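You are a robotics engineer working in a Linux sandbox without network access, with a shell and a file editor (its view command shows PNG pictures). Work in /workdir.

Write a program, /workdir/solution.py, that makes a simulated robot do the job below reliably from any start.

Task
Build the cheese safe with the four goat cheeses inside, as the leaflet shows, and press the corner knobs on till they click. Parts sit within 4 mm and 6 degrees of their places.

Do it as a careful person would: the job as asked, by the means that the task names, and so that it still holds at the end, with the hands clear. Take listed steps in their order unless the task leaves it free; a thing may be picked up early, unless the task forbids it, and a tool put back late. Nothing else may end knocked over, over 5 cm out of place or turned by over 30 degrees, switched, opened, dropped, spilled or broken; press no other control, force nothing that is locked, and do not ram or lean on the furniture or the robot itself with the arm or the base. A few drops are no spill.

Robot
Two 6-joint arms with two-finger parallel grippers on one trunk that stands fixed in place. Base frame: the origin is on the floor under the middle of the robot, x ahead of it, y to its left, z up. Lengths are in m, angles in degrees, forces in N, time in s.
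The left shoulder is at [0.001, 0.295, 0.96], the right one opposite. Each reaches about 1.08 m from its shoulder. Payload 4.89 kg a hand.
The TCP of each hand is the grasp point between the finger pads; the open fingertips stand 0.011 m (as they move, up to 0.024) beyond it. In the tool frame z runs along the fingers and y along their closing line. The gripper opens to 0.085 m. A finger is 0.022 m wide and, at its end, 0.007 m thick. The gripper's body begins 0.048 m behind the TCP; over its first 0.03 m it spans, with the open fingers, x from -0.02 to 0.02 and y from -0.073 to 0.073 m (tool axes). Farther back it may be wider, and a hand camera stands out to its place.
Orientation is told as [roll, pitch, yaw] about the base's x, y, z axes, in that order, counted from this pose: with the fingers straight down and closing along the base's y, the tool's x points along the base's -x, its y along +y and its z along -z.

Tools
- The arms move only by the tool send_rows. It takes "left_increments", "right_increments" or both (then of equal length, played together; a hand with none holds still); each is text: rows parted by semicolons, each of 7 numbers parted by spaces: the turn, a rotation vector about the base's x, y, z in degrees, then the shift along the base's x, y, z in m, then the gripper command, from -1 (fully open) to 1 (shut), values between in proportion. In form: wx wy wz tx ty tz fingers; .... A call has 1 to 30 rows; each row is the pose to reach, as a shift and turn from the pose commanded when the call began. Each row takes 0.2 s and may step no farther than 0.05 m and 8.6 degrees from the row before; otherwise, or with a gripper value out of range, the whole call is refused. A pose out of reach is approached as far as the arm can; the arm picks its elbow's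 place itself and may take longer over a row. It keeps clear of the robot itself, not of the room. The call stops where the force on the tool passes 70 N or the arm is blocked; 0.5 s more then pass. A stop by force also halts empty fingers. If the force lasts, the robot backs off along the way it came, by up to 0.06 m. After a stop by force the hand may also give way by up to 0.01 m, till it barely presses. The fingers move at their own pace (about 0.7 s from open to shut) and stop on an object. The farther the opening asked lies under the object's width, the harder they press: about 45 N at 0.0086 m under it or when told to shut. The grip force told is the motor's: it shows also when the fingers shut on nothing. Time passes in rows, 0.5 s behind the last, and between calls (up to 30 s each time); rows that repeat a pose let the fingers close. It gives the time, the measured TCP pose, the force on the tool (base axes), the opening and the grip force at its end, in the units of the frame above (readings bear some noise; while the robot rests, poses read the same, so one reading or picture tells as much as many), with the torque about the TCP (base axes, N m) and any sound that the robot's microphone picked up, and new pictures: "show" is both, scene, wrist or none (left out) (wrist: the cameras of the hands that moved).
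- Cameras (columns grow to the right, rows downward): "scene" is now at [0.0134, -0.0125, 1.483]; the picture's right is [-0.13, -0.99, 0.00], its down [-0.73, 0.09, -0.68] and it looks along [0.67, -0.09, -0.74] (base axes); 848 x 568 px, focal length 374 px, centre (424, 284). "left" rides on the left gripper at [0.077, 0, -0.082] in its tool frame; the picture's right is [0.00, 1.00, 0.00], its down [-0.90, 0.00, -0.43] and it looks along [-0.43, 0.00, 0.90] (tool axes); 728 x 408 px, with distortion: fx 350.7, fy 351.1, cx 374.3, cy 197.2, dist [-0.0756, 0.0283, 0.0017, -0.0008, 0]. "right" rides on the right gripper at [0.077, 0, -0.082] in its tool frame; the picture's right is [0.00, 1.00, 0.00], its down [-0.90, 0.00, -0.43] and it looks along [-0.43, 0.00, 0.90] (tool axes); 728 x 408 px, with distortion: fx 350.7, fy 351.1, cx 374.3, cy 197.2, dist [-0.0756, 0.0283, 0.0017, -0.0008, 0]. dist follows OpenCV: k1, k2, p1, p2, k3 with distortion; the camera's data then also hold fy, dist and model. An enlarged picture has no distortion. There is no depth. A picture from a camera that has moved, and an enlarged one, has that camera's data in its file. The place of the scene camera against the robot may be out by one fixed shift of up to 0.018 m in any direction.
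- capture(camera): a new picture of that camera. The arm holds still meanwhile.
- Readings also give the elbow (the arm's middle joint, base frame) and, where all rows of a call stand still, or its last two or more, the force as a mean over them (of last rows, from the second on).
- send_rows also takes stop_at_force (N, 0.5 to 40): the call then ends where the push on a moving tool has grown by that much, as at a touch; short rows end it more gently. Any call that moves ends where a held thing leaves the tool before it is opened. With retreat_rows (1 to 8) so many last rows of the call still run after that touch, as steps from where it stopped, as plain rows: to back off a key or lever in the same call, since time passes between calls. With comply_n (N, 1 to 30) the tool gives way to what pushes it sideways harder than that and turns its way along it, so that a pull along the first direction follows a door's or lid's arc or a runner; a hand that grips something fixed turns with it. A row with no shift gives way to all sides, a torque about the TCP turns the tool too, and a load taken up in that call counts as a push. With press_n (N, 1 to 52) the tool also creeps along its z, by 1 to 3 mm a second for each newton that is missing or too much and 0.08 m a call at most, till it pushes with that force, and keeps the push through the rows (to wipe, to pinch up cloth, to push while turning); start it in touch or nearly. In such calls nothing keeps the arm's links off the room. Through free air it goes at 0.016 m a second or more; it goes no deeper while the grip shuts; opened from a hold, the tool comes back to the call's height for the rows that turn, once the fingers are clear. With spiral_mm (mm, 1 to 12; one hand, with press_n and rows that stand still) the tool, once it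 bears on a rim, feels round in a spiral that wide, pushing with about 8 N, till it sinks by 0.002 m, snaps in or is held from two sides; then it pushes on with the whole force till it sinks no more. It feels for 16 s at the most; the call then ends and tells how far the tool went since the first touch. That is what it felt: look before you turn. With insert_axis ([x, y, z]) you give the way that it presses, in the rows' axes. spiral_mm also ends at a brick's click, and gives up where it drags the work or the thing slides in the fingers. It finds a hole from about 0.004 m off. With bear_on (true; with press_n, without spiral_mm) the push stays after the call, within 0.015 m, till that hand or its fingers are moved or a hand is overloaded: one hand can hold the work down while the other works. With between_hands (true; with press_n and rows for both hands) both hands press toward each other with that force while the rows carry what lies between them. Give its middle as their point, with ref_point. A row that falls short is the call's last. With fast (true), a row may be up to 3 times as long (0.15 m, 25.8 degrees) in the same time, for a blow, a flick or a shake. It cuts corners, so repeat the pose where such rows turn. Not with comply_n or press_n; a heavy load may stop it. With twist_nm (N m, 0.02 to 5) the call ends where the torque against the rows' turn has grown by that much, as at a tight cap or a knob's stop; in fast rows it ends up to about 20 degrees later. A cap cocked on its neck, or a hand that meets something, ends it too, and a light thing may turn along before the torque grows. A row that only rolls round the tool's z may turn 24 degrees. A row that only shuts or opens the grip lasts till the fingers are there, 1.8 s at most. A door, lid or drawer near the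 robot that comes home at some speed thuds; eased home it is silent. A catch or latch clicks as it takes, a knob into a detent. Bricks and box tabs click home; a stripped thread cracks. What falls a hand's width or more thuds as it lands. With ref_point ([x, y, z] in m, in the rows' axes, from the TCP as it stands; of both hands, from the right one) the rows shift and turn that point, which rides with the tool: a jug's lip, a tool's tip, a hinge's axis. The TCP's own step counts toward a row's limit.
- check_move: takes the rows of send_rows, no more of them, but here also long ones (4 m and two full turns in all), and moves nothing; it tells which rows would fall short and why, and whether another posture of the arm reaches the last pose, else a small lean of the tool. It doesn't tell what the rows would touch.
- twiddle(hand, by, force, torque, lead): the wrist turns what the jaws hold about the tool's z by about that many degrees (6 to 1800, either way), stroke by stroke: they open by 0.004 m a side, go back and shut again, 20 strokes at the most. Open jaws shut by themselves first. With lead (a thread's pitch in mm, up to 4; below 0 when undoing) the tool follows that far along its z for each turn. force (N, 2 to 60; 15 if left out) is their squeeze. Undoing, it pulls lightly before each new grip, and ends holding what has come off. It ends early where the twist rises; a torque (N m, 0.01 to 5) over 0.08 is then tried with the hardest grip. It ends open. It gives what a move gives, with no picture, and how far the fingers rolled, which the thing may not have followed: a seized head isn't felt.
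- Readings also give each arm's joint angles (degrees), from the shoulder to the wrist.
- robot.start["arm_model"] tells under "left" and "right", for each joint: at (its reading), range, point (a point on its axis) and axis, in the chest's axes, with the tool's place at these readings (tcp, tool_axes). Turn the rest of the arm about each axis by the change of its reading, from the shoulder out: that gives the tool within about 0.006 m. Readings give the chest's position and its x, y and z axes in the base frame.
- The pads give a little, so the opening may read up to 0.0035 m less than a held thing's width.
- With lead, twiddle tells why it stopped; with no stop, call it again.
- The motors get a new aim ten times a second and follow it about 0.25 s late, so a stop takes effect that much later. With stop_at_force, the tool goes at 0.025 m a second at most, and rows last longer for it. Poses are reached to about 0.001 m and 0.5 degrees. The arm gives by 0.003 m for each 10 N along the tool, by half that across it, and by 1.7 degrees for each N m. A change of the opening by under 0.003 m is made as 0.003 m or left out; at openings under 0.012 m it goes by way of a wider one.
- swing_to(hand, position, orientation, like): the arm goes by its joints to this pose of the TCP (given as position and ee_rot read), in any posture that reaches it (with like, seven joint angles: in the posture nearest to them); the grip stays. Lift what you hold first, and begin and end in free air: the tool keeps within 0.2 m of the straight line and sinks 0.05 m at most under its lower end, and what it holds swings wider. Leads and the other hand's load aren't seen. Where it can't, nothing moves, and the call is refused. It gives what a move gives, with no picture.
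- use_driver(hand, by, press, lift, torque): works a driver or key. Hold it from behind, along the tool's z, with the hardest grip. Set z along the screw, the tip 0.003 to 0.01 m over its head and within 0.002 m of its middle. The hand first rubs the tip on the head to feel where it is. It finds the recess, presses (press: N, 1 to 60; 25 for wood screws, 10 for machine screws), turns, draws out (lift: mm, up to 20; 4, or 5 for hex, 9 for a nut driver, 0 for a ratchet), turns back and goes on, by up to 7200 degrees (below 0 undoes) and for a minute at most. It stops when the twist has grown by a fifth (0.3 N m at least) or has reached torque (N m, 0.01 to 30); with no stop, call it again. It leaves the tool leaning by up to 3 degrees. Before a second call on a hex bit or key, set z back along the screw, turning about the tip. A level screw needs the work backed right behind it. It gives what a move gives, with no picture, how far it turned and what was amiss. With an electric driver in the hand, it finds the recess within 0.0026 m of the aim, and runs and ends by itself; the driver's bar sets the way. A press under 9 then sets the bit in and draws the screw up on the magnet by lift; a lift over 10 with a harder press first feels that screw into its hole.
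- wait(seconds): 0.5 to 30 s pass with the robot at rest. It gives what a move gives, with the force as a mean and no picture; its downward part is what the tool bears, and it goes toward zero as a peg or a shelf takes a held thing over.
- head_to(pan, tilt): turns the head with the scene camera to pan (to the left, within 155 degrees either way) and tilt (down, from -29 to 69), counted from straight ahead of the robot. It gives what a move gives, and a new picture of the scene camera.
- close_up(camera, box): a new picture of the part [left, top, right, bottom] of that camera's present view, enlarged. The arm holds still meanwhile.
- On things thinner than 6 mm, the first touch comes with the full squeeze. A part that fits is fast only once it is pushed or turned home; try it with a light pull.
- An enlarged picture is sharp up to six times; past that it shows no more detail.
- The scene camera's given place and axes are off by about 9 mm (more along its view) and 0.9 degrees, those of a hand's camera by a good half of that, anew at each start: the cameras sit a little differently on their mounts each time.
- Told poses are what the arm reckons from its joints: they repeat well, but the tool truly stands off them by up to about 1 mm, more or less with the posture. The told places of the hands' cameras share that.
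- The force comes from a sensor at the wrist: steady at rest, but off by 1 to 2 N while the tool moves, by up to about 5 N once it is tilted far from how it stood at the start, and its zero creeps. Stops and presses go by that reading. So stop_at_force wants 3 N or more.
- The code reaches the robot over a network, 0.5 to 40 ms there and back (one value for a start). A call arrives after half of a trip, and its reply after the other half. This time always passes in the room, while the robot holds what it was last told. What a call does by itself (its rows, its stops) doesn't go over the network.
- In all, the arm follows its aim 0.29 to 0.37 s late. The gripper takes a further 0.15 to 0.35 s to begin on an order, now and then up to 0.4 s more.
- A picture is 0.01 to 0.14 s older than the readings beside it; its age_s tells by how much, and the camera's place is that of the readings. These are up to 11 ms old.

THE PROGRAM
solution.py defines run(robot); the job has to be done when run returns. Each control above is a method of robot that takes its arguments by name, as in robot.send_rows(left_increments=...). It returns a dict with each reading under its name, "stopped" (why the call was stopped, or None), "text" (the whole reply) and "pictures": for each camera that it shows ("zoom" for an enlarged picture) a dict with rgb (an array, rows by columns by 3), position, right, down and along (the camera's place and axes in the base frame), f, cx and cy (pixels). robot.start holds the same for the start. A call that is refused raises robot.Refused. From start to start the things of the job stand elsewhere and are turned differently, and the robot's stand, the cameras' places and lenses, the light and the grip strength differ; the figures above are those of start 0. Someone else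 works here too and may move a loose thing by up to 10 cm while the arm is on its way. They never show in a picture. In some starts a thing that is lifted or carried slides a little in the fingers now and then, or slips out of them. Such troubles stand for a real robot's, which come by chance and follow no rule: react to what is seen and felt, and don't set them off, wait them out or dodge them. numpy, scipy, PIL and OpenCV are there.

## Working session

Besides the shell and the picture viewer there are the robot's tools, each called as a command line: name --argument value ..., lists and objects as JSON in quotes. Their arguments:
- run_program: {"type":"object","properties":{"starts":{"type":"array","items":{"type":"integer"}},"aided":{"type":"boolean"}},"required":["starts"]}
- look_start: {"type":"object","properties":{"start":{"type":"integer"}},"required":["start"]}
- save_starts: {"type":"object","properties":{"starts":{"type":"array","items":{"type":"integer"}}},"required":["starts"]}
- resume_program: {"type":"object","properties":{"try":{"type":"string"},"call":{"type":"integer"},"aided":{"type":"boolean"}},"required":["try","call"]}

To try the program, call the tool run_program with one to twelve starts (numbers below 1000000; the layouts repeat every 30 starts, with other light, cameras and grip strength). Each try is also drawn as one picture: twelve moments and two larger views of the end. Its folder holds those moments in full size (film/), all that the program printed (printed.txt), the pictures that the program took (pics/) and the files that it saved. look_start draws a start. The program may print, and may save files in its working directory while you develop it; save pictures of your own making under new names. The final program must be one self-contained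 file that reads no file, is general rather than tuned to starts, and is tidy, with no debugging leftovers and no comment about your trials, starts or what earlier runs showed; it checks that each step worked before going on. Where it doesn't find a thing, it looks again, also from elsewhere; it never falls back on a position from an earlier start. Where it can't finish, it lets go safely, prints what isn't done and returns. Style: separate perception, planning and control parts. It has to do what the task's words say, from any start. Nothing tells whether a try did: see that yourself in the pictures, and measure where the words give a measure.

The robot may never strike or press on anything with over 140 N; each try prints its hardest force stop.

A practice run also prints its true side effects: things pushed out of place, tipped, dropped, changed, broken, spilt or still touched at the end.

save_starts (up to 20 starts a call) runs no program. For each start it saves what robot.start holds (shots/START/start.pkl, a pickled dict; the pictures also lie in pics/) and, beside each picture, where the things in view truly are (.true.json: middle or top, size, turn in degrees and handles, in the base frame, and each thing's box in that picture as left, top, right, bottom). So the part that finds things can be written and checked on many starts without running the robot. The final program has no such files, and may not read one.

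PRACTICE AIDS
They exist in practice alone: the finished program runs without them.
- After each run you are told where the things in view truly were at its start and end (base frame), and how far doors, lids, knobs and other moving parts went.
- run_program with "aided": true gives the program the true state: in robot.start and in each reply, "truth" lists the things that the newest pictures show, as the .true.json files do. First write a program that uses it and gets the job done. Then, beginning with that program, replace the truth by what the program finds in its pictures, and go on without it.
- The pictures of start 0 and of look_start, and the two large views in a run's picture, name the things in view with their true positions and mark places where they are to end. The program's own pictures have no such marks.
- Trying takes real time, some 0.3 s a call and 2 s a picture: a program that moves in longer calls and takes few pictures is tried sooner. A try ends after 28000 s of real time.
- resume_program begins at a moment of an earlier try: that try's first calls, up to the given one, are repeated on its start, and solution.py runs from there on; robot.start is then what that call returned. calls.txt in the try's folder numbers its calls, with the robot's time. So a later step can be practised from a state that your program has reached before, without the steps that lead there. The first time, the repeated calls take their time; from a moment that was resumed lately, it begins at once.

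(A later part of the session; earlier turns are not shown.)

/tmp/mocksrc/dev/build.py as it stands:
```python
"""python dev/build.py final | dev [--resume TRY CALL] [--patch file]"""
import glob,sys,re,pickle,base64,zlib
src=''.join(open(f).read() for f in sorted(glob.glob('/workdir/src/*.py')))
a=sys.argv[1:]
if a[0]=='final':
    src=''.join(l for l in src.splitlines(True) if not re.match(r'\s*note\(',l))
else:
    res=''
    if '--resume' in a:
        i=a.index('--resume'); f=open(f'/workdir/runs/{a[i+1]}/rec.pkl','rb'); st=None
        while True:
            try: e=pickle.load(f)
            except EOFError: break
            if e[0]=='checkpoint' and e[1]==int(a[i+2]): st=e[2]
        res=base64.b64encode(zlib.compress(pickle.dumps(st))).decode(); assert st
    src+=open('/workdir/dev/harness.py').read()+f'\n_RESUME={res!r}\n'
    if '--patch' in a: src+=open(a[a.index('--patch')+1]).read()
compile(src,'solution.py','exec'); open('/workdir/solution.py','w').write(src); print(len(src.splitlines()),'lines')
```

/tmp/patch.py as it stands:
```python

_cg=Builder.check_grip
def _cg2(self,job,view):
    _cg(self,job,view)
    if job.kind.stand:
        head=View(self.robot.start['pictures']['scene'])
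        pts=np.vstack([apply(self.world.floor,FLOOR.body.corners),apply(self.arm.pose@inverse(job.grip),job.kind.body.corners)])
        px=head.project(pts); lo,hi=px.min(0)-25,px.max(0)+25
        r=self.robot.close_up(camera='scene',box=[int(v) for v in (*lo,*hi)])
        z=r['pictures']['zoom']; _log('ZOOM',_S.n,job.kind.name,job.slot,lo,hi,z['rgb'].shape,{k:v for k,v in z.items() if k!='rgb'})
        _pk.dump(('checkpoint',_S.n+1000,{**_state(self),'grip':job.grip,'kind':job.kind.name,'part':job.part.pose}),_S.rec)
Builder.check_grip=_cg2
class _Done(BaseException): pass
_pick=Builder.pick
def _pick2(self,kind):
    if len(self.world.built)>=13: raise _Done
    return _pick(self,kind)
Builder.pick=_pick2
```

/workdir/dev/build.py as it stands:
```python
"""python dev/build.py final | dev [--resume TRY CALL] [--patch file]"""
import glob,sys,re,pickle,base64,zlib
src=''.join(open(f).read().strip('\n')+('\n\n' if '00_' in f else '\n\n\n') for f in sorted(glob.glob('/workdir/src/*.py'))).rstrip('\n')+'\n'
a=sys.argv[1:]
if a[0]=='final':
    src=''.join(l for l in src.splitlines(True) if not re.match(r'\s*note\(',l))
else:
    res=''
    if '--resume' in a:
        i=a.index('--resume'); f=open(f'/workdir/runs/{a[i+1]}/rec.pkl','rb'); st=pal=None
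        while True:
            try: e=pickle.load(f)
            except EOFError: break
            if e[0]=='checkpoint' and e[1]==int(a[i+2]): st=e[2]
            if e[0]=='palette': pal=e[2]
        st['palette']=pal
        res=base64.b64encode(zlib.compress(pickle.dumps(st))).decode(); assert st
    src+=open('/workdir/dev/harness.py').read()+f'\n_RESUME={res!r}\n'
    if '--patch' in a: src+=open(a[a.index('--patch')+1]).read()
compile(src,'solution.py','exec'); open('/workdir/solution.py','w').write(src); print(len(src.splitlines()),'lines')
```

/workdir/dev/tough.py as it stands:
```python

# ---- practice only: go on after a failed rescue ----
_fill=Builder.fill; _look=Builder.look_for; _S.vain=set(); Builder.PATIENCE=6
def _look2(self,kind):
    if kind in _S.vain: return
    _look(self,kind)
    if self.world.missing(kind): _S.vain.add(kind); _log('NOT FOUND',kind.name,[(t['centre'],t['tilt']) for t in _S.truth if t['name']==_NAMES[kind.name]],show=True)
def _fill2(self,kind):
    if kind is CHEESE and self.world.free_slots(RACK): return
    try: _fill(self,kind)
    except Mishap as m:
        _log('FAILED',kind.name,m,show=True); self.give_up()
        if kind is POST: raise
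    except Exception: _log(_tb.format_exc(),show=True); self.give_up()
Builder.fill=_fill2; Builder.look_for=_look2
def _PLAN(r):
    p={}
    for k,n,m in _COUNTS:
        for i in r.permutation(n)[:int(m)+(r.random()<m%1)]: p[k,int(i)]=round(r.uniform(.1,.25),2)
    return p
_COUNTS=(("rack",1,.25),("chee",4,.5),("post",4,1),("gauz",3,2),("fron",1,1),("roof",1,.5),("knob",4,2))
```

```bash
cd /workdir && sed -n '128,156p;203,307p' src/40_plan.py
```

```text
        poses[:, :3, 3] = coordinates[:, :3]
        return poses @ DOWN


class Obstacles:
    """Bodies to keep clear of, with their faces in the base frame."""

    def __init__(self, bodies):
        self.solids = []
        for shape, pose in bodies:
            for solid in shape.solids:
                normals = solid.planes[:, :3] @ pose[:3, :3].T
                corners = apply(pose, solid.corners)
                self.solids.append((normals, solid.planes[:, 3] - normals @ pose[:3, 3],
                                    corners.min(axis=0), corners.max(axis=0)))

    def gaps(self, points, far):
        """How far each point is from the nearest body, up to far."""
        flat = points.reshape(-1, 3)
        gaps = np.full(len(flat), far)
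        columns = flat.T.copy()
        for normals, offsets, low, high in self.solids:
            near = np.flatnonzero(columns[2] < high[2] + far)
            for axis in (0, 1):
                values = columns[axis, near]
                near = near[(values > low[axis] - far) & (values < high[axis] + far)]
            gaps[near] = np.minimum(gaps[near], (flat[near] @ normals.T + offsets).max(axis=1))
        return gaps.reshape(points.shape[:-1])

    def __init__(self, kinematics, world):
        self.kinematics = kinematics
        self.world = world
        self.misses = []  # the tool's poses in which the fingers failed to take a part

    def obstacles(self, held=None, extra=()):
        """What stands in the way of the empty hand, or of the hand with that part."""
        world = self.world
        others = [(stand.kind.stand, stand.pose) for stand in world.stands] if held else world.helper
        return Obstacles([world.ground, world.leaflet, *world.bodies(held), *others, *extra])

    def lift(self, part, pose):
        """How far the part has to be raised from a pose to get clear of all around it."""
        rises = np.arange(0, 0.2, 0.002)
        points = apply(pose, part.kind.body.skin) + (rises[:, None, None] - 0.004) * Z
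        return rises[np.argmax(self.obstacles(part).gaps(points, 0.01).min(axis=1) > 0.0075)]

    def lowest(self, job, tool):
        """The pose straight below this one down to which the arm stays clear, whatever the fingers may meet."""
        tools = np.array([raised(tool, -drop) for drop in np.arange(0, 0.5, 0.005)])
        return tools[np.argmin(self.clearance(tools, -0.1 * Z[None], self.obstacles(job.part)) > 0.01)]

    def clearance(self, tools, skin, obstacles, far=0.025, least_spare=SPARE_REACH):
        """The least gap of the skin (points in the tool's frame) and the arm; -1 where out of reach."""
        spare, _, links = self.kinematics.solve(tools)
        reached = spare > least_spare
        radii = self.kinematics.RADII
        gaps = np.full(spare.shape, -1.0)
        gaps[reached] = np.minimum(obstacles.gaps(apply_each(tools[reached], skin), far).min(axis=-1),
                                   (obstacles.gaps(links[reached], far + radii.max()) - radii).min(axis=-1))
        return gaps

    def strain(self, stages, most_lean=65):
        """How bad it is for the arm to reach each tool's pose, in all of its stages."""
        spare = np.min([self.kinematics.solve(stage)[0] for stage in stages], axis=0)
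        possible = (spare > self.SPARE_REACH) & (lean_of(stages[0]) < most_lean)
        return np.where(possible, 1500 * np.maximum(0.03 - spare, 0), self.IMPOSSIBLE)

    def distrust(self, tools):
        """How much each pose is like one in which a grasp has failed."""
        return sum(150 * (np.abs((tools - miss)[..., :3, :] * (1, 1, 1, 30)).max(axis=(-2, -1)) < 0.3)
                   for miss in self.misses)

    def add_crowding(self, costs, tools, skin, obstacles, wanted, least=0.002):
        """Raises the costs of those poses that leave less room than is wanted."""
        possible = costs < self.IMPOSSIBLE
        gaps = self.clearance(tools[possible], skin, obstacles, wanted)
        costs[possible] += np.where(gaps >= least, 2000 * (wanted - gaps), self.IMPOSSIBLE)

    def grip_costs(self, kind, pose, rise, obstacles):
        """How bad each grip is for a part that stands at the pose and is lifted or lowered by rise."""
        tools = pose @ grips(kind)[0]
        stages = [tools, *(backed_off(tools, length) for length in (0.008, 0.025, stand_off(kind))),
                  raised(tools, rise)]
        costs = self.strain(stages) + self.distrust(tools) + 60 * blind_grips(kind)
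        for stage, wanted in zip(stages, (0.002, 0.008, 0.008, 0.016)):
            self.add_crowding(costs, stage, hand(kind.hold.opening).skin, obstacles, wanted)
        return costs, self.kinematics.solve(tools)[1]

    def jobs(self, parts, here):
        """Ways to put one of these parts, all of one kind, into a free slot, the best first.

        Parts are shared out so that the last slot can still be filled when the others are.
        """
        world, kind = self.world, parts[0].kind
        (tools, leans), slots = grips(kind), world.free_slots(kind)
        picks = [self.grip_costs(kind, part.pose, self.lift(part, part.pose), self.obstacles()) for part in parts]
        filled = self.obstacles(parts[0], [(kind.body, world.floor @ kind.slots[slot]) for slot in slots])
        places = [self.grip_costs(kind, world.floor @ kind.slots[slot], entry_height(kind), filled) for slot in slots]
        turns = np.arange(0, 360, kind.symmetry or kind.hold.step)
        spin_now = self.kinematics.solve(here)[1]
        totals = np.empty((len(parts), len(slots), len(turns), *tools.shape[:2]))
        for i, j, k in np.ndindex(totals.shape[:3]):
            pick_cost, pick_spin = picks[i]
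            place_cost, place_spin = (np.roll(values, -round(turns[k] / kind.hold.step), axis=0)
                                      for values in places[j])
            totals[i, j, k] = (pick_cost + place_cost + np.abs(leans) + 0.3 * np.abs(place_spin - pick_spin)
                               + 0.05 * np.abs(pick_spin - spin_now))
        shared = np.full(totals.shape[:2], 500.0)
        shared[linear_sum_assignment(np.minimum(totals.min(axis=(2, 3, 4)), self.IMPOSSIBLE))] = 0
        shared += 600 * np.array([[distance(part.pose, world.floor)] for part in parts])
        totals += shared[:, :, None, None, None]
        offered = set()
        for flat in np.argsort(totals, axis=None)[:np.sum(totals < self.IMPOSSIBLE)]:
            i, j, k, spin, lean = np.unravel_index(flat, totals.shape)
            manner = i, spin * kind.hold.step // 60
            if manner not in offered:
                offered.add(manner)
                note("job", kind.name, slots[j], turns[k], spin * kind.hold.step, leans[lean], totals.flat[flat])
                yield totals.flat[flat], Job(parts[i], tools[spin, lean], slots[j],
                                             kind.slots[slots[j]] @ turn(turns[k] * Z))

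    def choose(self, parts, here):
        """The best job for one of these parts, counting the way to its slot, or None."""
        options = []
        for count, (cost, job) in enumerate(self.jobs(parts, here) if parts else ()):
            if count >= 20 or len(options) >= 3 or any(total < cost + 60 for total, _ in options):
                break
            lifted = raised(job.part.pose @ job.grip, self.lift(job.part, job.part.pose))
            route = self.carry_route(job, lifted, job.hover(self.world.floor))
            if route:
                options.append((cost + 2 * route.cost, job))
                note("option", route.cost, len(route.rows))
        return min(options, key=lambda option: option[0])[1] if options else None
```

```bash
cd /workdir && cat dev/drops.py dev/tough.py > /tmp/patch.py; echo '_COUNTS=(("gauz",3,2),("fron",1,1)); _UNTIL=13; _SEED=7' >> /tmp/patch.py; python dev/build.py dev --patch /tmp/patch.py
```

```text
3023 lines
```

run_program --starts '[394,395,396,397,398,399,400,401]' --aided true

```text
start 394: the program ran to its end; ended at 560 s after 267 calls; force stops 0; side effects: none; picture: runs/031_start394/film.png
truly, at the start (base frame, m): cheese safe floor middle [0.831, -0.281, 0.757], turned -45.0 degrees; drying rack middle [0.693, 0.005, 0.776], turned -45.0 degrees; goat cheese middle [0.863, -0.461, 0.753], turned -45.0 degrees; goat cheese middle [0.919, -0.518, 0.753], turned -45.0 degrees; goat cheese middle [0.976, -0.574, 0.753], turned -45.0 degrees; goat cheese middle [1.033, -0.631, 0.753], turned -45.0 degrees; grooved post middle [0.909, -0.408, 0.82], turned -45.0 degrees; grooved post middle [0.948, -0.447, 0.82], turned -45.0 degrees; grooved post middle [0.951, -0.366, 0.82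], turned -45.0 degrees; grooved post middle [0.99, -0.404, 0.82], turned -45.0 degrees; gauze panel middle [0.491, -0.029, 0.801], turned 45.0 degrees; gauze panel middle [0.531, -0.069, 0.801], turned 45.0 degrees; gauze panel middle [0.57, -0.108, 0.801], turned 45.0 degrees; front panel middle [0.614, -0.152, 0.801], turned 45.0 degrees; safe roof middle [1.107, -0.486, 0.762], turned -45.0 degrees; corner knob middle [0.616, -0.219, 0.753], turned -45.0 degrees
truly, at the end (base frame, m): cheese safe floor middle [0.831, -0.281, 0.757], turned -45.0 degrees; drying rack middle [0.83, -0.28, 0.806], turned -45.0 degrees; goat cheese middle [0.83, -0.234, 0.794], turned -47.0 degrees; goat cheese middle [0.831, -0.327, 0.794], turned -28.0 degrees; goat cheese middle [0.877, -0.281, 0.794], turned -41.0 degrees; goat cheese middle [0.783, -0.282, 0.794], turned -45.0 degrees; grooved post middle [0.937, -0.281, 0.831], turned 135.0 degrees; grooved post middle [0.83, -0.175, 0.831], turned -135.0 degrees; grooved post middle [0.724, -0.281, 0.831], turned -45.0 degrees; grooved post middle [0.831, -0.387, 0.831], turned 45.0 degrees; gauze panel middle [0.884, -0.228, 0.831], turned -45.0 degrees; gauze panel middle [0.777, -0.228, 0.831], turned 45.0 degrees; gauze panel middle [0.884, -0.333, 0.831], turned 45.0 degrees; front panel middle [0.774, -0.338, 0.831], turned -45.0 degrees; safe roof middle [1.107, -0.486, 0.762], turned -45.0 degrees; corner knob middle [0.616, -0.219, 0.753], turned -45.0 degrees
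mount (-2.4 -1.5 -6.1 mm; -0.0 -0.2 0.1) q 0.94 floor [ 0.83   -0.2815  0.7421] err(-1.0 0.3 0.1; yaw 90.1 tilt 0)
found {'rack': 1, 'chees': 4, 'post': 4, 'gauze': 3, 'front': 1, 'roof': 1, 'knob': 4}
 MISSED rack [0.6929 0.0052 0.8163]
drop plan {('gauz', 0): 0.11, ('gauz', 2): 0.19, ('fron', 0): 0.17}
DROPPED ('gauz', 0) at 0.09 [-0.3488 -0.0082  0.1193]
Trying again: the gauze panel has slipped out of the fingers.
DROPPED ('gauz', 2) at 0.18 [-0.2972  0.062   0.0966]
Trying again: the gauze panel has slipped out of the fingers.
DROPPED ('fron', 0) at 0.16 [-0.1984  0.0095  0.1082]
Trying again: the front panel has slipped out of the fingers.
practice stop _Done
end: calls 267 t 560.0 cpu 126

start 395: the program ran to its end; ended at 554 s after 291 calls; force stops 0; side effects: cheese cage panel3 on the floor; picture: runs/031_start395/film.png
truly, at the start (base frame, m): cheese safe floor middle [0.812, -0.265, 0.757], turned -44.0 degrees; drying rack middle [0.671, 0.02, 0.776], turned -44.0 degrees; goat cheese middle [0.847, -0.445, 0.753], turned -44.0 degrees; goat cheese middle [0.904, -0.501, 0.753], turned -44.0 degrees; goat cheese middle [0.961, -0.556, 0.753], turned -44.0 degrees; goat cheese middle [1.019, -0.612, 0.753], turned -44.0 degrees; grooved post middle [0.892, -0.391, 0.82], turned -44.0 degrees; grooved post middle [0.931, -0.43, 0.82], turned -44.0 degrees; grooved post middle [0.934, -0.348, 0.82], turned -44.0 degrees; grooved post middle [0.973, -0.387, 0.82], turned -44.0 degrees; gauze panel middle [0.47, -0.018, 0.801], turned 46.0 degrees; gauze panel middle [0.51, -0.057, 0.801], turned 46.0 degrees; gauze panel middle [0.55, -0.096, 0.801], turned 46.0 degrees; front panel middle [0.594, -0.138, 0.801], turned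 46.0 degrees; safe roof middle [1.091, -0.466, 0.762], turned -44.0 degrees; corner knob middle [0.597, -0.206, 0.753], turned -44.0 degrees
truly, at the end (base frame, m): cheese safe floor middle [0.812, -0.265, 0.757], turned -44.0 degrees; drying rack middle [0.813, -0.265, 0.806], turned -44.0 degrees; goat cheese middle [0.813, -0.312, 0.794], turned -45.0 degrees; goat cheese middle [0.811, -0.218, 0.794], turned -44.0 degrees; goat cheese middle [0.859, -0.265, 0.794], turned -44.0 degrees; goat cheese middle [0.766, -0.266, 0.794], turned -40.0 degrees; grooved post middle [0.919, -0.263, 0.831], turned 135.0 degrees; grooved post middle [0.706, -0.266, 0.831], turned -44.0 degrees; grooved post middle [0.814, -0.371, 0.831], turned 45.0 degrees; grooved post middle [0.811, -0.159, 0.831], turned -134.0 degrees; gauze panel middle [0.47, -0.018, 0.801], turned 46.0 degrees; gauze panel middle [0.51, -0.057, 0.801], turned 46.0 degrees; gauze panel middle [0.59, -0.02, 0.801], turned 135.0 degrees; front panel middle [0.529, -0.107, 0.008], turned -61.0 degrees; safe roof middle [0.813, -0.265, 0.91], turned -44.0 degrees; corner knob middle [0.592, -0.201, 0.753], turned -52.0 degrees
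mount (-1.4 2.1 -9.9 mm; -0.3 -0.0 0.3) q 0.98 floor [ 0.8123 -0.265   0.7422] err(0.2 -0.2 0.2; yaw 89.8 tilt 0)
found {'rack': 1, 'chees': 4, 'post': 4, 'gauze': 3, 'front': 1, 'roof': 1, 'knob': 4}
drop plan {('gauz', 0): 0.19, ('gauz', 1): 0.12, ('fron', 0): 0.14}
Trying again: the rack didn't stay in its place.
DROPPED ('gauz', 0) at 0.18 [-0.2538  0.0641  0.1688]
Trying again: the gauze panel has slipped out of the fingers.
Trying again: the gauze panel can't be held upright.
Trying again: the gauze panel can't be held upright.
Trying again: the gauze panel can't be held upright.
Trying again: the gauze panel can't be held upright.
Trying again: the gauze panel can't be held upright.
Trying again: the gauze panel can't be held upright.
FAILED gauze panel the gauze panel can't be held upright
DROPPED ('fron', 0) at 0.13 [-0.1556 -0.0576  0.1364]
Trying again: the front panel has slipped out of the fingers.
NOT FOUND front panel [([0.529, -0.107, 0.008], 90)]
Trying again: a front panel isn't to be found.
Trying again: a front panel isn't to be found.
Trying again: a front panel isn't to be found.
Trying again: a front panel isn't to be found.
Trying again: a front panel isn't to be found.
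Trying again: a front panel isn't to be found.
FAILED front panel a front panel isn't to be found
practice stop _Done
end: calls 291 t 553.5 cpu 111

start 396: the program ran to its end; ended at 529 s after 249 calls; force stops 0; side effects: none; picture: runs/031_start396/film.png
truly, at the start (base frame, m): cheese safe floor middle [0.814, -0.261, 0.757], turned -46.0 degrees; drying rack middle [0.678, 0.026, 0.776], turned -46.0 degrees; goat cheese middle [0.844, -0.442, 0.753], turned -46.0 degrees; goat cheese middle [0.9, -0.499, 0.753], turned -46.0 degrees; goat cheese middle [0.956, -0.556, 0.753], turned -46.0 degrees; goat cheese middle [1.012, -0.613, 0.753], turned -46.0 degrees; grooved post middle [0.89, -0.389, 0.82], turned -46.0 degrees; grooved post middle [0.929, -0.429, 0.82], turned -46.0 degrees; grooved post middle [0.933, -0.347, 0.82], turned -46.0 degrees; grooved post middle [0.971, -0.387, 0.82], turned -46.0 degrees; gauze panel middle [0.477, -0.006, 0.801], turned 44.0 degrees; gauze panel middle [0.516, -0.046, 0.801], turned 44.0 degrees; gauze panel middle [0.555, -0.086, 0.801], turned 44.0 degrees; front panel middle [0.598, -0.13, 0.801], turned 44.0 degrees; safe roof middle [1.087, -0.469, 0.762], turned -46.0 degrees; corner knob middle [0.6, -0.198, 0.753], turned -46.0 degrees
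truly, at the end (base frame, m): cheese safe floor middle [0.814, -0.261, 0.757], turned -46.0 degrees; drying rack middle [0.813, -0.261, 0.806], turned -46.0 degrees; goat cheese middle [0.814, -0.215, 0.794], turned -28.0 degrees; goat cheese middle [0.814, -0.308, 0.794], turned -29.0 degrees; goat cheese middle [0.86, -0.262, 0.794], turned -46.0 degrees; goat cheese middle [0.766, -0.261, 0.794], turned -45.0 degrees; grooved post middle [0.919, -0.262, 0.831], turned 134.0 degrees; grooved post middle [0.814, -0.155, 0.831], turned -136.0 degrees; grooved post middle [0.812, -0.367, 0.831], turned 45.0 degrees; grooved post middle [0.707, -0.26, 0.831], turned -45.0 degrees; gauze panel middle [0.867, -0.209, 0.831], turned -45.0 degrees; gauze panel middle [0.761, -0.207, 0.831], turned 45.0 degrees; gauze panel middle [0.866, -0.315, 0.831], turned 44.0 degrees; front panel middle [0.757, -0.317, 0.831], turned -46.0 degrees; safe roof middle [1.087, -0.469, 0.762], turned -46.0 degrees; corner knob middle [0.601, -0.2, 0.753], turned -46.0 degrees
mount (2.9 -3.5 7.3 mm; 0.4 -0.1 0.0) q 0.93 floor [ 0.8134 -0.261   0.7424] err(-0.4 0.5 0.4; yaw 90.4 tilt 0)
found {'rack': 1, 'chees': 4, 'post': 4, 'gauze': 3, 'front': 1, 'roof': 1, 'knob': 4}
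drop plan {('gauz', 2): 0.22, ('gauz', 1): 0.15, ('fron', 0): 0.13}
DROPPED ('gauz', 1) at 0.14 [-0.3126  0.024   0.1092]
Trying again: the gauze panel has slipped out of the fingers.
DROPPED ('gauz', 2) at 0.22 [-0.2863  0.0667  0.1154]
Trying again: the gauze panel has slipped out of the fingers.
DROPPED ('fron', 0) at 0.11 [-0.2064  0.0603  0.0635]
Trying again: the front panel has slipped out of the fingers.
practice stop _Done
end: calls 249 t 528.9 cpu 109

start 397: the program ran to its end; ended at 505 s after 248 calls; force stops 0; side effects: none; picture: runs/031_start397/film.png
truly, at the start (base frame, m): cheese safe floor middle [0.805, -0.269, 0.757], turned -44.0 degrees; drying rack middle [0.664, 0.016, 0.776], turned -44.0 degrees; goat cheese middle [0.839, -0.449, 0.753], turned -44.0 degrees; goat cheese middle [0.897, -0.504, 0.753], turned -44.0 degrees; goat cheese middle [0.954, -0.56, 0.753], turned -44.0 degrees; goat cheese middle [1.011, -0.616, 0.753], turned -44.0 degrees; grooved post middle [0.885, -0.395, 0.82], turned -44.0 degrees; grooved post middle [0.924, -0.433, 0.82], turned -44.0 degrees; grooved post middle [0.927, -0.352, 0.82], turned -44.0 degrees; grooved post middle [0.966, -0.39, 0.82], turned -44.0 degrees; gauze panel middle [0.463, -0.021, 0.801], turned 46.0 degrees; gauze panel middle [0.503, -0.06, 0.801], turned 46.0 degrees; gauze panel middle [0.543, -0.099, 0.801], turned 46.0 degrees; front panel middle [0.587, -0.142, 0.801], turned 46.0 degrees; safe roof middle [1.084, -0.47, 0.762], turned -44.0 degrees; corner knob middle [0.59, -0.21, 0.753], turned -44.0 degrees
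truly, at the end (base frame, m): cheese safe floor middle [0.805, -0.269, 0.757], turned -44.0 degrees; drying rack middle [0.806, -0.268, 0.806], turned -45.0 degrees; goat cheese middle [0.807, -0.314, 0.794], turned -45.0 degrees; goat cheese middle [0.804, -0.222, 0.794], turned -44.0 degrees; goat cheese middle [0.852, -0.268, 0.794], turned -44.0 degrees; goat cheese middle [0.759, -0.269, 0.794], turned -44.0 degrees; grooved post middle [0.911, -0.267, 0.831], turned 136.0 degrees; grooved post middle [0.699, -0.27, 0.831], turned -44.0 degrees; grooved post middle [0.807, -0.375, 0.831], turned 45.0 degrees; grooved post middle [0.804, -0.162, 0.831], turned -135.0 degrees; gauze panel middle [0.752, -0.216, 0.831], turned 46.0 degrees; gauze panel middle [0.858, -0.215, 0.831], turned 136.0 degrees; gauze panel middle [0.859, -0.321, 0.831], turned 46.0 degrees; front panel middle [0.75, -0.326, 0.831], turned -44.0 degrees; safe roof middle [1.084, -0.47, 0.762], turned -44.0 degrees; corner knob middle [0.59, -0.21, 0.753], turned -44.0 degrees
mount (-1.3 -1.0 -6.7 mm; -0.2 0.3 -0.1) q 0.96 floor [ 0.806  -0.2681  0.7435] err(1.3 -0.1 1.5; yaw 89.8 tilt 0)
found {'rack': 1, 'chees': 4, 'post': 4, 'gauze': 3, 'front': 1, 'roof': 1, 'knob': 4}
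drop plan {('gauz', 1): 0.19, ('gauz', 2): 0.18, ('fron', 0): 0.19}
DROPPED ('gauz', 1) at 0.18 [-0.414  -0.0482  0.0599]
Trying again: the gauze panel has slipped out of the fingers.
DROPPED ('gauz', 2) at 0.17 [-0.3238  0.045   0.1685]
Trying again: the gauze panel has slipped out of the fingers.
DROPPED ('fron', 0) at 0.18 [-0.2651  0.0044  0.1801]
Trying again: the front panel has slipped out of the fingers.
practice stop _Done
end: calls 248 t 504.6 cpu 110

start 398: the program ran to its end; ended at 535 s after 255 calls; force stops 0; side effects: none; picture: runs/031_start398/film.png
truly, at the start (base frame, m): cheese safe floor middle [0.817, -0.27, 0.757], turned -46.0 degrees; drying rack middle [0.684, 0.019, 0.776], turned -46.0 degrees; goat cheese middle [0.846, -0.451, 0.753], turned -46.0 degrees; goat cheese middle [0.902, -0.508, 0.753], turned -46.0 degrees; goat cheese middle [0.957, -0.566, 0.753], turned -46.0 degrees; goat cheese middle [1.013, -0.623, 0.753], turned -46.0 degrees; grooved post middle [0.893, -0.398, 0.82], turned -46.0 degrees; grooved post middle [0.931, -0.438, 0.82], turned -46.0 degrees; grooved post middle [0.936, -0.357, 0.82], turned -46.0 degrees; grooved post middle [0.974, -0.396, 0.82], turned -46.0 degrees; gauze panel middle [0.482, -0.013, 0.801], turned 44.0 degrees; gauze panel middle [0.521, -0.053, 0.801], turned 44.0 degrees; gauze panel middle [0.56, -0.093, 0.801], turned 44.0 degrees; front panel middle [0.602, -0.137, 0.801], turned 44.0 degrees; safe roof middle [1.089, -0.479, 0.762], turned -46.0 degrees; corner knob middle [0.604, -0.205, 0.753], turned -46.0 degrees
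truly, at the end (base frame, m): cheese safe floor middle [0.817, -0.27, 0.757], turned -46.0 degrees; drying rack middle [0.817, -0.27, 0.806], turned -46.0 degrees; goat cheese middle [0.818, -0.223, 0.794], turned -46.0 degrees; goat cheese middle [0.816, -0.317, 0.794], turned -30.0 degrees; goat cheese middle [0.863, -0.271, 0.794], turned -46.0 degrees; goat cheese middle [0.77, -0.27, 0.794], turned -46.0 degrees; grooved post middle [0.923, -0.272, 0.831], turned 134.0 degrees; grooved post middle [0.819, -0.164, 0.831], turned -136.0 degrees; grooved post middle [0.815, -0.376, 0.831], turned 44.0 degrees; grooved post middle [0.711, -0.268, 0.831], turned -45.0 degrees; gauze panel middle [0.871, -0.218, 0.831], turned 134.0 degrees; gauze panel middle [0.765, -0.216, 0.831], turned 44.0 degrees; gauze panel middle [0.869, -0.323, 0.831], turned 44.0 degrees; front panel middle [0.76, -0.325, 0.831], turned -46.0 degrees; safe roof middle [1.089, -0.479, 0.762], turned -46.0 degrees; corner knob middle [0.604, -0.205, 0.753], turned -46.0 degrees
mount (-5.7 0.8 -6.9 mm; 0.5 0.2 0.2) q 0.96 floor [ 0.8163 -0.2692  0.7416] err(0.0 1.0 -0.4; yaw 90.1 tilt 0)
found {'rack': 1, 'chees': 4, 'post': 4, 'gauze': 3, 'front': 1, 'roof': 1, 'knob': 4}
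drop plan {('gauz', 2): 0.15, ('gauz', 1): 0.15, ('fron', 0): 0.23}
DROPPED ('gauz', 1) at 0.14 [-0.3127  0.0243  0.1103]
Trying again: the gauze panel has slipped out of the fingers.
DROPPED ('gauz', 2) at 0.14 [-0.3313  0.0143  0.1343]
Trying again: the gauze panel has slipped out of the fingers.
DROPPED ('fron', 0) at 0.23 [-0.1408  0.0072  0.1684]
Trying again: the front panel has slipped out of the fingers.
practice stop _Done
end: calls 255 t 534.8 cpu 108

start 399: the program ran to its end; ended at 462 s after 231 calls; force stops 0; side effects: none; picture: runs/031_start399/film.png
truly, at the start (base frame, m): cheese safe floor middle [0.823, -0.269, 0.757], turned -46.0 degrees; drying rack middle [0.688, 0.019, 0.776], turned -46.0 degrees; goat cheese middle [0.853, -0.45, 0.753], turned -46.0 degrees; goat cheese middle [0.909, -0.507, 0.753], turned -46.0 degrees; goat cheese middle [0.965, -0.564, 0.753], turned -46.0 degrees; goat cheese middle [1.021, -0.621, 0.753], turned -46.0 degrees; grooved post middle [0.899, -0.397, 0.82], turned -46.0 degrees; grooved post middle [0.938, -0.437, 0.82], turned -46.0 degrees; grooved post middle [0.942, -0.355, 0.82], turned -46.0 degrees; grooved post middle [0.981, -0.395, 0.82], turned -46.0 degrees; gauze panel middle [0.486, -0.014, 0.801], turned 44.0 degrees; gauze panel middle [0.526, -0.054, 0.801], turned 44.0 degrees; gauze panel middle [0.565, -0.094, 0.801], turned 44.0 degrees; front panel middle [0.607, -0.137, 0.801], turned 44.0 degrees; safe roof middle [1.097, -0.477, 0.762], turned -46.0 degrees; corner knob middle [0.609, -0.205, 0.753], turned -46.0 degrees
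truly, at the end (base frame, m): cheese safe floor middle [0.823, -0.269, 0.757], turned -46.0 degrees; drying rack middle [0.823, -0.269, 0.806], turned -46.0 degrees; goat cheese middle [0.823, -0.316, 0.794], turned -47.0 degrees; goat cheese middle [0.823, -0.222, 0.794], turned -46.0 degrees; goat cheese middle [0.87, -0.27, 0.794], turned -46.0 degrees; goat cheese middle [0.776, -0.267, 0.794], turned -44.0 degrees; grooved post middle [0.929, -0.271, 0.831], turned 134.0 degrees; grooved post middle [0.824, -0.163, 0.831], turned -136.0 degrees; grooved post middle [0.822, -0.375, 0.831], turned 44.0 degrees; grooved post middle [0.717, -0.268, 0.831], turned -46.0 degrees; gauze panel middle [0.877, -0.217, 0.831], turned -46.0 degrees; gauze panel middle [0.771, -0.216, 0.831], turned 44.0 degrees; gauze panel middle [0.876, -0.323, 0.831], turned 44.0 degrees; front panel middle [0.765, -0.325, 0.831], turned -46.0 degrees; safe roof middle [1.097, -0.477, 0.762], turned -46.0 degrees; corner knob middle [0.609, -0.205, 0.753], turned -46.0 degrees
mount (11.3 1.3 -2.3 mm; -0.1 0.2 0.8) q 0.95 floor [ 0.8232 -0.269   0.7425] err(0.2 -0.1 0.5; yaw 90.4 tilt 0)
found {'rack': 1, 'chees': 4, 'post': 4, 'gauze': 3, 'front': 1, 'roof': 1, 'knob': 4}
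drop plan {('gauz', 1): 0.23, ('gauz', 0): 0.23, ('fron', 0): 0.18}
DROPPED ('gauz', 0) at 0.23 [-0.214   0.0035  0.178 ]
Trying again: the gauze panel has slipped out of the fingers.
DROPPED ('gauz', 1) at 0.23 [-0.2289  0.0318  0.2487]
Trying again: the gauze panel has slipped out of the fingers.
DROPPED ('fron', 0) at 0.17 [-0.189   0.0464  0.1138]
Trying again: the front panel has slipped out of the fingers.
practice stop _Done
end: calls 231 t 462.0 cpu 96

start 400: the program ran to its end; ended at 624 s after 294 calls; force stops 0; side effects: none; picture: runs/031_start400/film.png
truly, at the start (base frame, m): cheese safe floor middle [0.825, -0.266, 0.757], turned -45.0 degrees; drying rack middle [0.687, 0.02, 0.776], turned -45.0 degrees; goat cheese middle [0.857, -0.446, 0.753], turned -45.0 degrees; goat cheese middle [0.914, -0.503, 0.753], turned -45.0 degrees; goat cheese middle [0.97, -0.559, 0.753], turned -45.0 degrees; goat cheese middle [1.027, -0.616, 0.753], turned -45.0 degrees; grooved post middle [0.903, -0.393, 0.82], turned -45.0 degrees; grooved post middle [0.942, -0.432, 0.82], turned -45.0 degrees; grooved post middle [0.945, -0.351, 0.82], turned -45.0 degrees; grooved post middle [0.984, -0.389, 0.82], turned -45.0 degrees; gauze panel middle [0.485, -0.014, 0.801], turned 45.0 degrees; gauze panel middle [0.525, -0.054, 0.801], turned 45.0 degrees; gauze panel middle [0.564, -0.094, 0.801], turned 45.0 degrees; front panel middle [0.608, -0.137, 0.801], turned 45.0 degrees; safe roof middle [1.101, -0.471, 0.762], turned -45.0 degrees; corner knob middle [0.611, -0.205, 0.753], turned -45.0 degrees
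truly, at the end (base frame, m): cheese safe floor middle [0.825, -0.266, 0.757], turned -45.0 degrees; drying rack middle [0.825, -0.266, 0.806], turned -45.0 degrees; goat cheese middle [0.825, -0.312, 0.794], turned -46.0 degrees; goat cheese middle [0.825, -0.22, 0.794], turned -45.0 degrees; goat cheese middle [0.778, -0.266, 0.794], turned -23.0 degrees; goat cheese middle [0.871, -0.267, 0.794], turned -45.0 degrees; grooved post middle [0.931, -0.266, 0.831], turned 135.0 degrees; grooved post middle [0.719, -0.266, 0.831], turned -45.0 degrees; grooved post middle [0.825, -0.372, 0.831], turned 46.0 degrees; grooved post middle [0.825, -0.16, 0.831], turned -135.0 degrees; gauze panel middle [0.878, -0.213, 0.831], turned 135.0 degrees; gauze panel middle [0.878, -0.319, 0.831], turned 45.0 degrees; gauze panel middle [0.772, -0.213, 0.831], turned 45.0 degrees; front panel middle [0.768, -0.323, 0.831], turned -45.0 degrees; safe roof middle [1.101, -0.471, 0.762], turned -45.0 degrees; corner knob middle [0.611, -0.205, 0.753], turned -45.0 degrees
mount (-1.8 2.2 -8.7 mm; 0.3 -0.3 -0.4) q 0.95 floor [ 0.8248 -0.2651  0.7415] err(0.5 0.7 -0.5; yaw 90.1 tilt 0)
found {'rack': 1, 'chees': 4, 'post': 4, 'gauze': 3, 'front': 1, 'roof': 1, 'knob': 4}
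drop plan {('gauz', 0): 0.15, ('gauz', 2): 0.23, ('fron', 0): 0.24}
Trying again: the cheese has slipped out of the fingers.
Trying again: the cheese has slipped out of the fingers.
DROPPED ('gauz', 0) at 0.14 [-0.3439  0.0096  0.1494]
Trying again: the gauze panel has slipped out of the fingers.
DROPPED ('gauz', 2) at 0.23 [-0.2796  0.0641  0.1186]
Trying again: the gauze panel has slipped out of the fingers.
DROPPED ('fron', 0) at 0.24 [-0.1695  0.0346  0.1645]
Trying again: the front panel has slipped out of the fingers.
practice stop _Done
end: calls 294 t 623.6 cpu 131

start 401: the program ran to its end; ended at 567 s after 269 calls; force stops 0; side effects: none; picture: runs/031_start401/film.png
truly, at the start (base frame, m): cheese safe floor middle [0.803, -0.259, 0.757], turned -44.0 degrees; drying rack middle [0.66, 0.025, 0.776], turned -44.0 degrees; goat cheese middle [0.838, -0.439, 0.753], turned -44.0 degrees; goat cheese middle [0.896, -0.494, 0.753], turned -44.0 degrees; goat cheese middle [0.954, -0.55, 0.753], turned -44.0 degrees; goat cheese middle [1.011, -0.605, 0.753], turned -44.0 degrees; grooved post middle [0.883, -0.385, 0.82], turned -44.0 degrees; grooved post middle [0.923, -0.423, 0.82], turned -44.0 degrees; grooved post middle [0.925, -0.342, 0.82], turned -44.0 degrees; grooved post middle [0.964, -0.38, 0.82], turned -44.0 degrees; gauze panel middle [0.459, -0.014, 0.801], turned 46.0 degrees; gauze panel middle [0.499, -0.053, 0.801], turned 46.0 degrees; gauze panel middle [0.54, -0.092, 0.801], turned 46.0 degrees; front panel middle [0.584, -0.134, 0.801], turned 46.0 degrees; safe roof middle [1.083, -0.459, 0.762], turned -44.0 degrees; corner knob middle [0.588, -0.202, 0.753], turned -44.0 degrees
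truly, at the end (base frame, m): cheese safe floor middle [0.803, -0.259, 0.757], turned -44.0 degrees; drying rack middle [0.804, -0.259, 0.806], turned -44.0 degrees; goat cheese middle [0.804, -0.306, 0.794], turned -46.0 degrees; goat cheese middle [0.802, -0.213, 0.794], turned -44.0 degrees; goat cheese middle [0.85, -0.258, 0.794], turned -44.0 degrees; goat cheese middle [0.756, -0.261, 0.794], turned -44.0 degrees; grooved post middle [0.909, -0.257, 0.831], turned 136.0 degrees; grooved post middle [0.697, -0.261, 0.831], turned -44.0 degrees; grooved post middle [0.805, -0.365, 0.831], turned 47.0 degrees; grooved post middle [0.801, -0.153, 0.831], turned -134.0 degrees; gauze panel middle [0.857, -0.312, 0.831], turned -134.0 degrees; gauze panel middle [0.749, -0.207, 0.831], turned 46.0 degrees; gauze panel middle [0.855, -0.205, 0.831], turned -44.0 degrees; front panel middle [0.747, -0.317, 0.831], turned -44.0 degrees; safe roof middle [1.083, -0.459, 0.762], turned -44.0 degrees; corner knob middle [0.588, -0.202, 0.753], turned -44.0 degrees
mount (-1.1 -2.7 -5.9 mm; 0.1 -0.1 -0.5) q 0.99 floor [ 0.8026 -0.2611  0.7423] err(-1.7 -1.1 0.3; yaw 90.0 tilt 0)
found {'rack': 1, 'chees': 4, 'post': 4, 'gauze': 3, 'front': 1, 'roof': 1, 'knob': 4}
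drop plan {('gauz', 2): 0.18, ('gauz', 1): 0.23, ('fron', 0): 0.2}
DROPPED ('gauz', 1) at 0.23 [-0.1959  0.036   0.1694]
Trying again: the gauze panel has slipped out of the fingers.
DROPPED ('gauz', 2) at 0.17 [-0.3383  0.0164  0.1662]
Trying again: the gauze panel has slipped out of the fingers.
DROPPED ('fron', 0) at 0.19 [-0.2741  0.0002  0.1925]
Trying again: the front panel has slipped out of the fingers.
practice stop _Done
end: calls 269 t 567.0 cpu 112
```

```bash
cd /workdir; ls; ls dev | head -80; wc -l src/*.py; ls runs | tail -20
```

```text
dev
pics
runs
shots
solution.py
src
start0
view
a1.py
a2.py
a3.py
a4.py
a5.py
a6.py
a7.py
aligned.pkl
b1.py
b2.py
b3.py
b4.py
b5.py
b6.py
base.py
build.py
c1.py
c10.py
c11.py
c12.py
c13.py
c2.py
c3.py
c4.py
c5.py
c6.py
c7.py
c8.py
c9.py
chain.py
cover.py
data.py
draw.py
drops.py
e1.py
e2.py
e3.py
e4.py
e5.py
ed.py
events.py
f1.py
f2.py
f3.py
facing.py
fall.py
final_027.py
finalpics.py
harness.py
heldset.py
kin.py
lg.sh
lib.py
lib0.py
lint.py
mk.sh
mock.py
mont.py
mount0.pkl
mounts.pkl
p1.py
p2.py
patch_survey.py
replay.py
rig.py
s1.py
show.sh
slides.py
src_012
src_013
src_018
src_020
src_022
src_024
src_025
src_026
src_027
src_030
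summ.py
summ.txt
    23 src/00_head.py
   235 src/10_geom.py
   249 src/20_kit.py
   361 src/30_view.py
   181 src/35_find.py
   152 src/36_stray.py
   304 src/38_world.py
   424 src/40_plan.py
   249 src/42_rescue.py
   126 src/50_arm.py
   565 src/60_build.py
  2869 total
029_start338
029_start401
029_start411
029_start413
029_start427
030_start402
030_start407
030_start410
030_start415
030_start427
030_start429
031_start394
031_start395
031_start396
031_start397
031_start398
031_start399
031_start400
031_start401
mock3
```

```bash
cd /workdir; grep -n -i -E "upright|catch|hand|drop|Trying|MISSED" runs/031_start395/log.txt | cut -c1-220 | head -60
```

```text
87:drop plan {('gauz', 0): 0.19, ('gauz', 1): 0.12, ('fron', 0): 0.14}
92:   #23 45.8 send_rows n2 {'stop_at_force': 4} [0.8131, -0.265, 0.8467] [0.0, -0.1, 0.6] F [-0.9, 0.1, 1.6] M [0.01, -0.09, 0.01] w 0.0161 39.1 stopped in row 2 (right hand): the force on the tool changed by as much as
114:   #34 60.5 send_rows n2 {'stop_at_force': 4} [0.8132, -0.2651, 0.8467] [-0.1, -0.2, 15.9] F [-0.6, 0.3, -0.1] M [-0.04, -0.14, -0.01] w 0.0156 39.6 stopped in row 2 (right hand): the force on the tool changed by as 
138:   #44 80.8 send_rows n2 {'stop_at_force': 3} [0.8134, -0.3118, 0.8086] [-0.1, -4.9, 75.9] F [-0.5, -0.1, -0.8] M [0.01, -0.07, -0.02] w 0.0492 8.4 stopped in row 2 (right hand): the force on the tool changed by as m
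162:   #54 102.2 send_rows n2 {'stop_at_force': 3} [0.8116, -0.2182, 0.8086] [0.0, -0.2, 90.8] F [-0.7, 0.2, -0.2] M [0.0, -0.11, 0.01] w 0.0497 9.6 stopped in row 2 (right hand): the force on the tool changed by as much
191:   #66 128.4 send_rows n2 {'stop_at_force': 3} [0.8592, -0.2648, 0.8207] [0.1, -2.1, 0.7] F [-0.2, 0.7, 0.2] M [-0.1, -0.06, -0.01] w 0.0497 8.0 stopped in row 2 (right hand): the force on the tool changed by as much
217:   #76 150.6 send_rows n2 {'stop_at_force': 3} [0.762, -0.2666, 0.8128] [-0.3, -25.1, 15.8] F [0.3, -0.5, -1.3] M [0.07, -0.02, 0.01] w 0.0488 7.3 stopped in row 2 (right hand): the force on the tool changed by as mu
243:   #86 170.4 send_rows n2 {'stop_at_force': 8} [0.8135, -0.3716, 0.8877] [-0.1, -5.3, 45.4] F [0.3, -0.2, 1.2] M [0.13, 0.02, -0.01] w 0.02 39.6 stopped in row 2 (right hand): the force on the tool changed by as much
266:   #96 195.4 send_rows n2 {'stop_at_force': 8} [0.7061, -0.2654, 0.8886] [0.1, -5.0, -44.3] F [0.0, -0.1, 0.1] M [-0.03, -0.09, -0.01] w 0.02 40.2 stopped in row 2 (right hand): the force on the tool changed by as mu
291:   #107 217.0 send_rows n2 {'stop_at_force': 8} [0.9172, -0.2629, 0.8875] [-0.6, 4.9, 135.4] F [-0.4, -0.2, 0.8] M [-0.01, 0.0, -0.02] w 0.02 40.0 stopped in row 2 (right hand): the force on the tool changed by as mu
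316:   #117 237.7 send_rows n2 {'stop_at_force': 8} [0.8089, -0.1571, 0.887] [0.3, -15.5, -44.4] F [0.4, 0.1, 1.1] M [-0.06, 0.02, -0.03] w 0.02 39.8 stopped in row 2 (right hand): the force on the tool changed by as muc
340:DROPPED ('gauz', 0) at 0.18 [-0.2538  0.0641  0.1688]
367:  catches gauze panel 0 10060.2785
368:  catches gauze panel 25 110.4373
370: catch gauze panel cost 110 lean 57 slant (0.0 -13.0 3.7 mm; -32.0 0.0 0.0) grip [ 0.0155  0.     -0.0109] tilt 165
373:   #141 286.4 send_rows n2 {'stop_at_force': 4} [0.6809, -0.0307, 0.7662] [0.0, 0.0, -80.0] F [-0.5, 0.3, 0.0] M [-0.05, -0.13, -0.03] w 0.06 0.5 stopped in row 2 (right hand): the force on the tool changed by as muc
382:  catches gauze panel 21 111.6706
384: catch gauze panel cost 112 lean 57 slant (0.0 -13.0 3.7 mm; -32.0 0.0 0.0) grip [ 0.0155  0.     -0.0109] tilt 165
417: MISHAP the gauze panel can't be held upright
423: MISHAP the gauze panel can't be held upright
429: MISHAP the gauze panel can't be held upright
435: MISHAP the gauze panel can't be held upright
441: MISHAP the gauze panel can't be held upright
447: MISHAP the gauze panel can't be held upright
453:FAILED gauze panel the gauze panel can't be held upright
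457:   #199 382.8 send_rows L5  [0.5303, 0.0403, 0.8924] [-50.5, -89.8, 5.4] F [2.1, 0.0, 1.3] M [0.02, 0.09, -0.28] w 0.0421 0.1  ['left hand out of reach, approached as far as the arm can: row 4 (row 4: joint 4 at its 
458:   #200 383.6 send_rows L1  [0.5287, 0.0429, 0.8937] [0.1, -89.2, -45.1] F [1.8, -0.3, 1.7] M [0.07, 0.13, -0.19] w 0.0421 0.0  ['left hand out of reach, approached as far as the arm can: row 1 (row 1: joint 4 at its
473:DROPPED ('fron', 0) at 0.13 [-0.1556 -0.0576  0.1364]
569:   #260 484.5 send_rows n2 {'stop_at_force': 12} [0.8045, -0.2677, 0.931] [0.2, 40.5, -164.1] F [-0.1, -0.2, -0.9] M [0.05, -0.26, 0.01] w 0.0276 39.9 stopped in row 2 (right hand): the force on the tool changed by a
606:   #271 511.9 send_rows n2 {'stop_at_force': 12} [0.9179, -0.2628, 0.9281] [0.0, -5.1, -29.1] F [-1.1, 0.6, -2.3] M [-0.08, -0.12, 0.0] w 0.0196 39.6 stopped in row 2 (right hand): the force on the tool changed by as
629:   #280 531.6 send_rows n2 {'stop_at_force': 12} [0.8136, -0.3699, 0.929] [-0.1, -5.0, -29.6] F [-0.2, 0.1, -1.9] M [-0.14, 0.02, -0.01] w 0.0196 40.2 stopped in row 2 (right hand): the force on the tool changed by a
653:   #289 551.6 send_rows n2 {'stop_at_force': 12} [0.814, -0.1597, 0.9289] [-0.1, 5.3, -29.6] F [-0.7, 0.8, -1.3] M [-0.13, -0.06, -0.01] w 0.0196 39.9 stopped in row 2 (right hand): the force on the tool changed by a
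```

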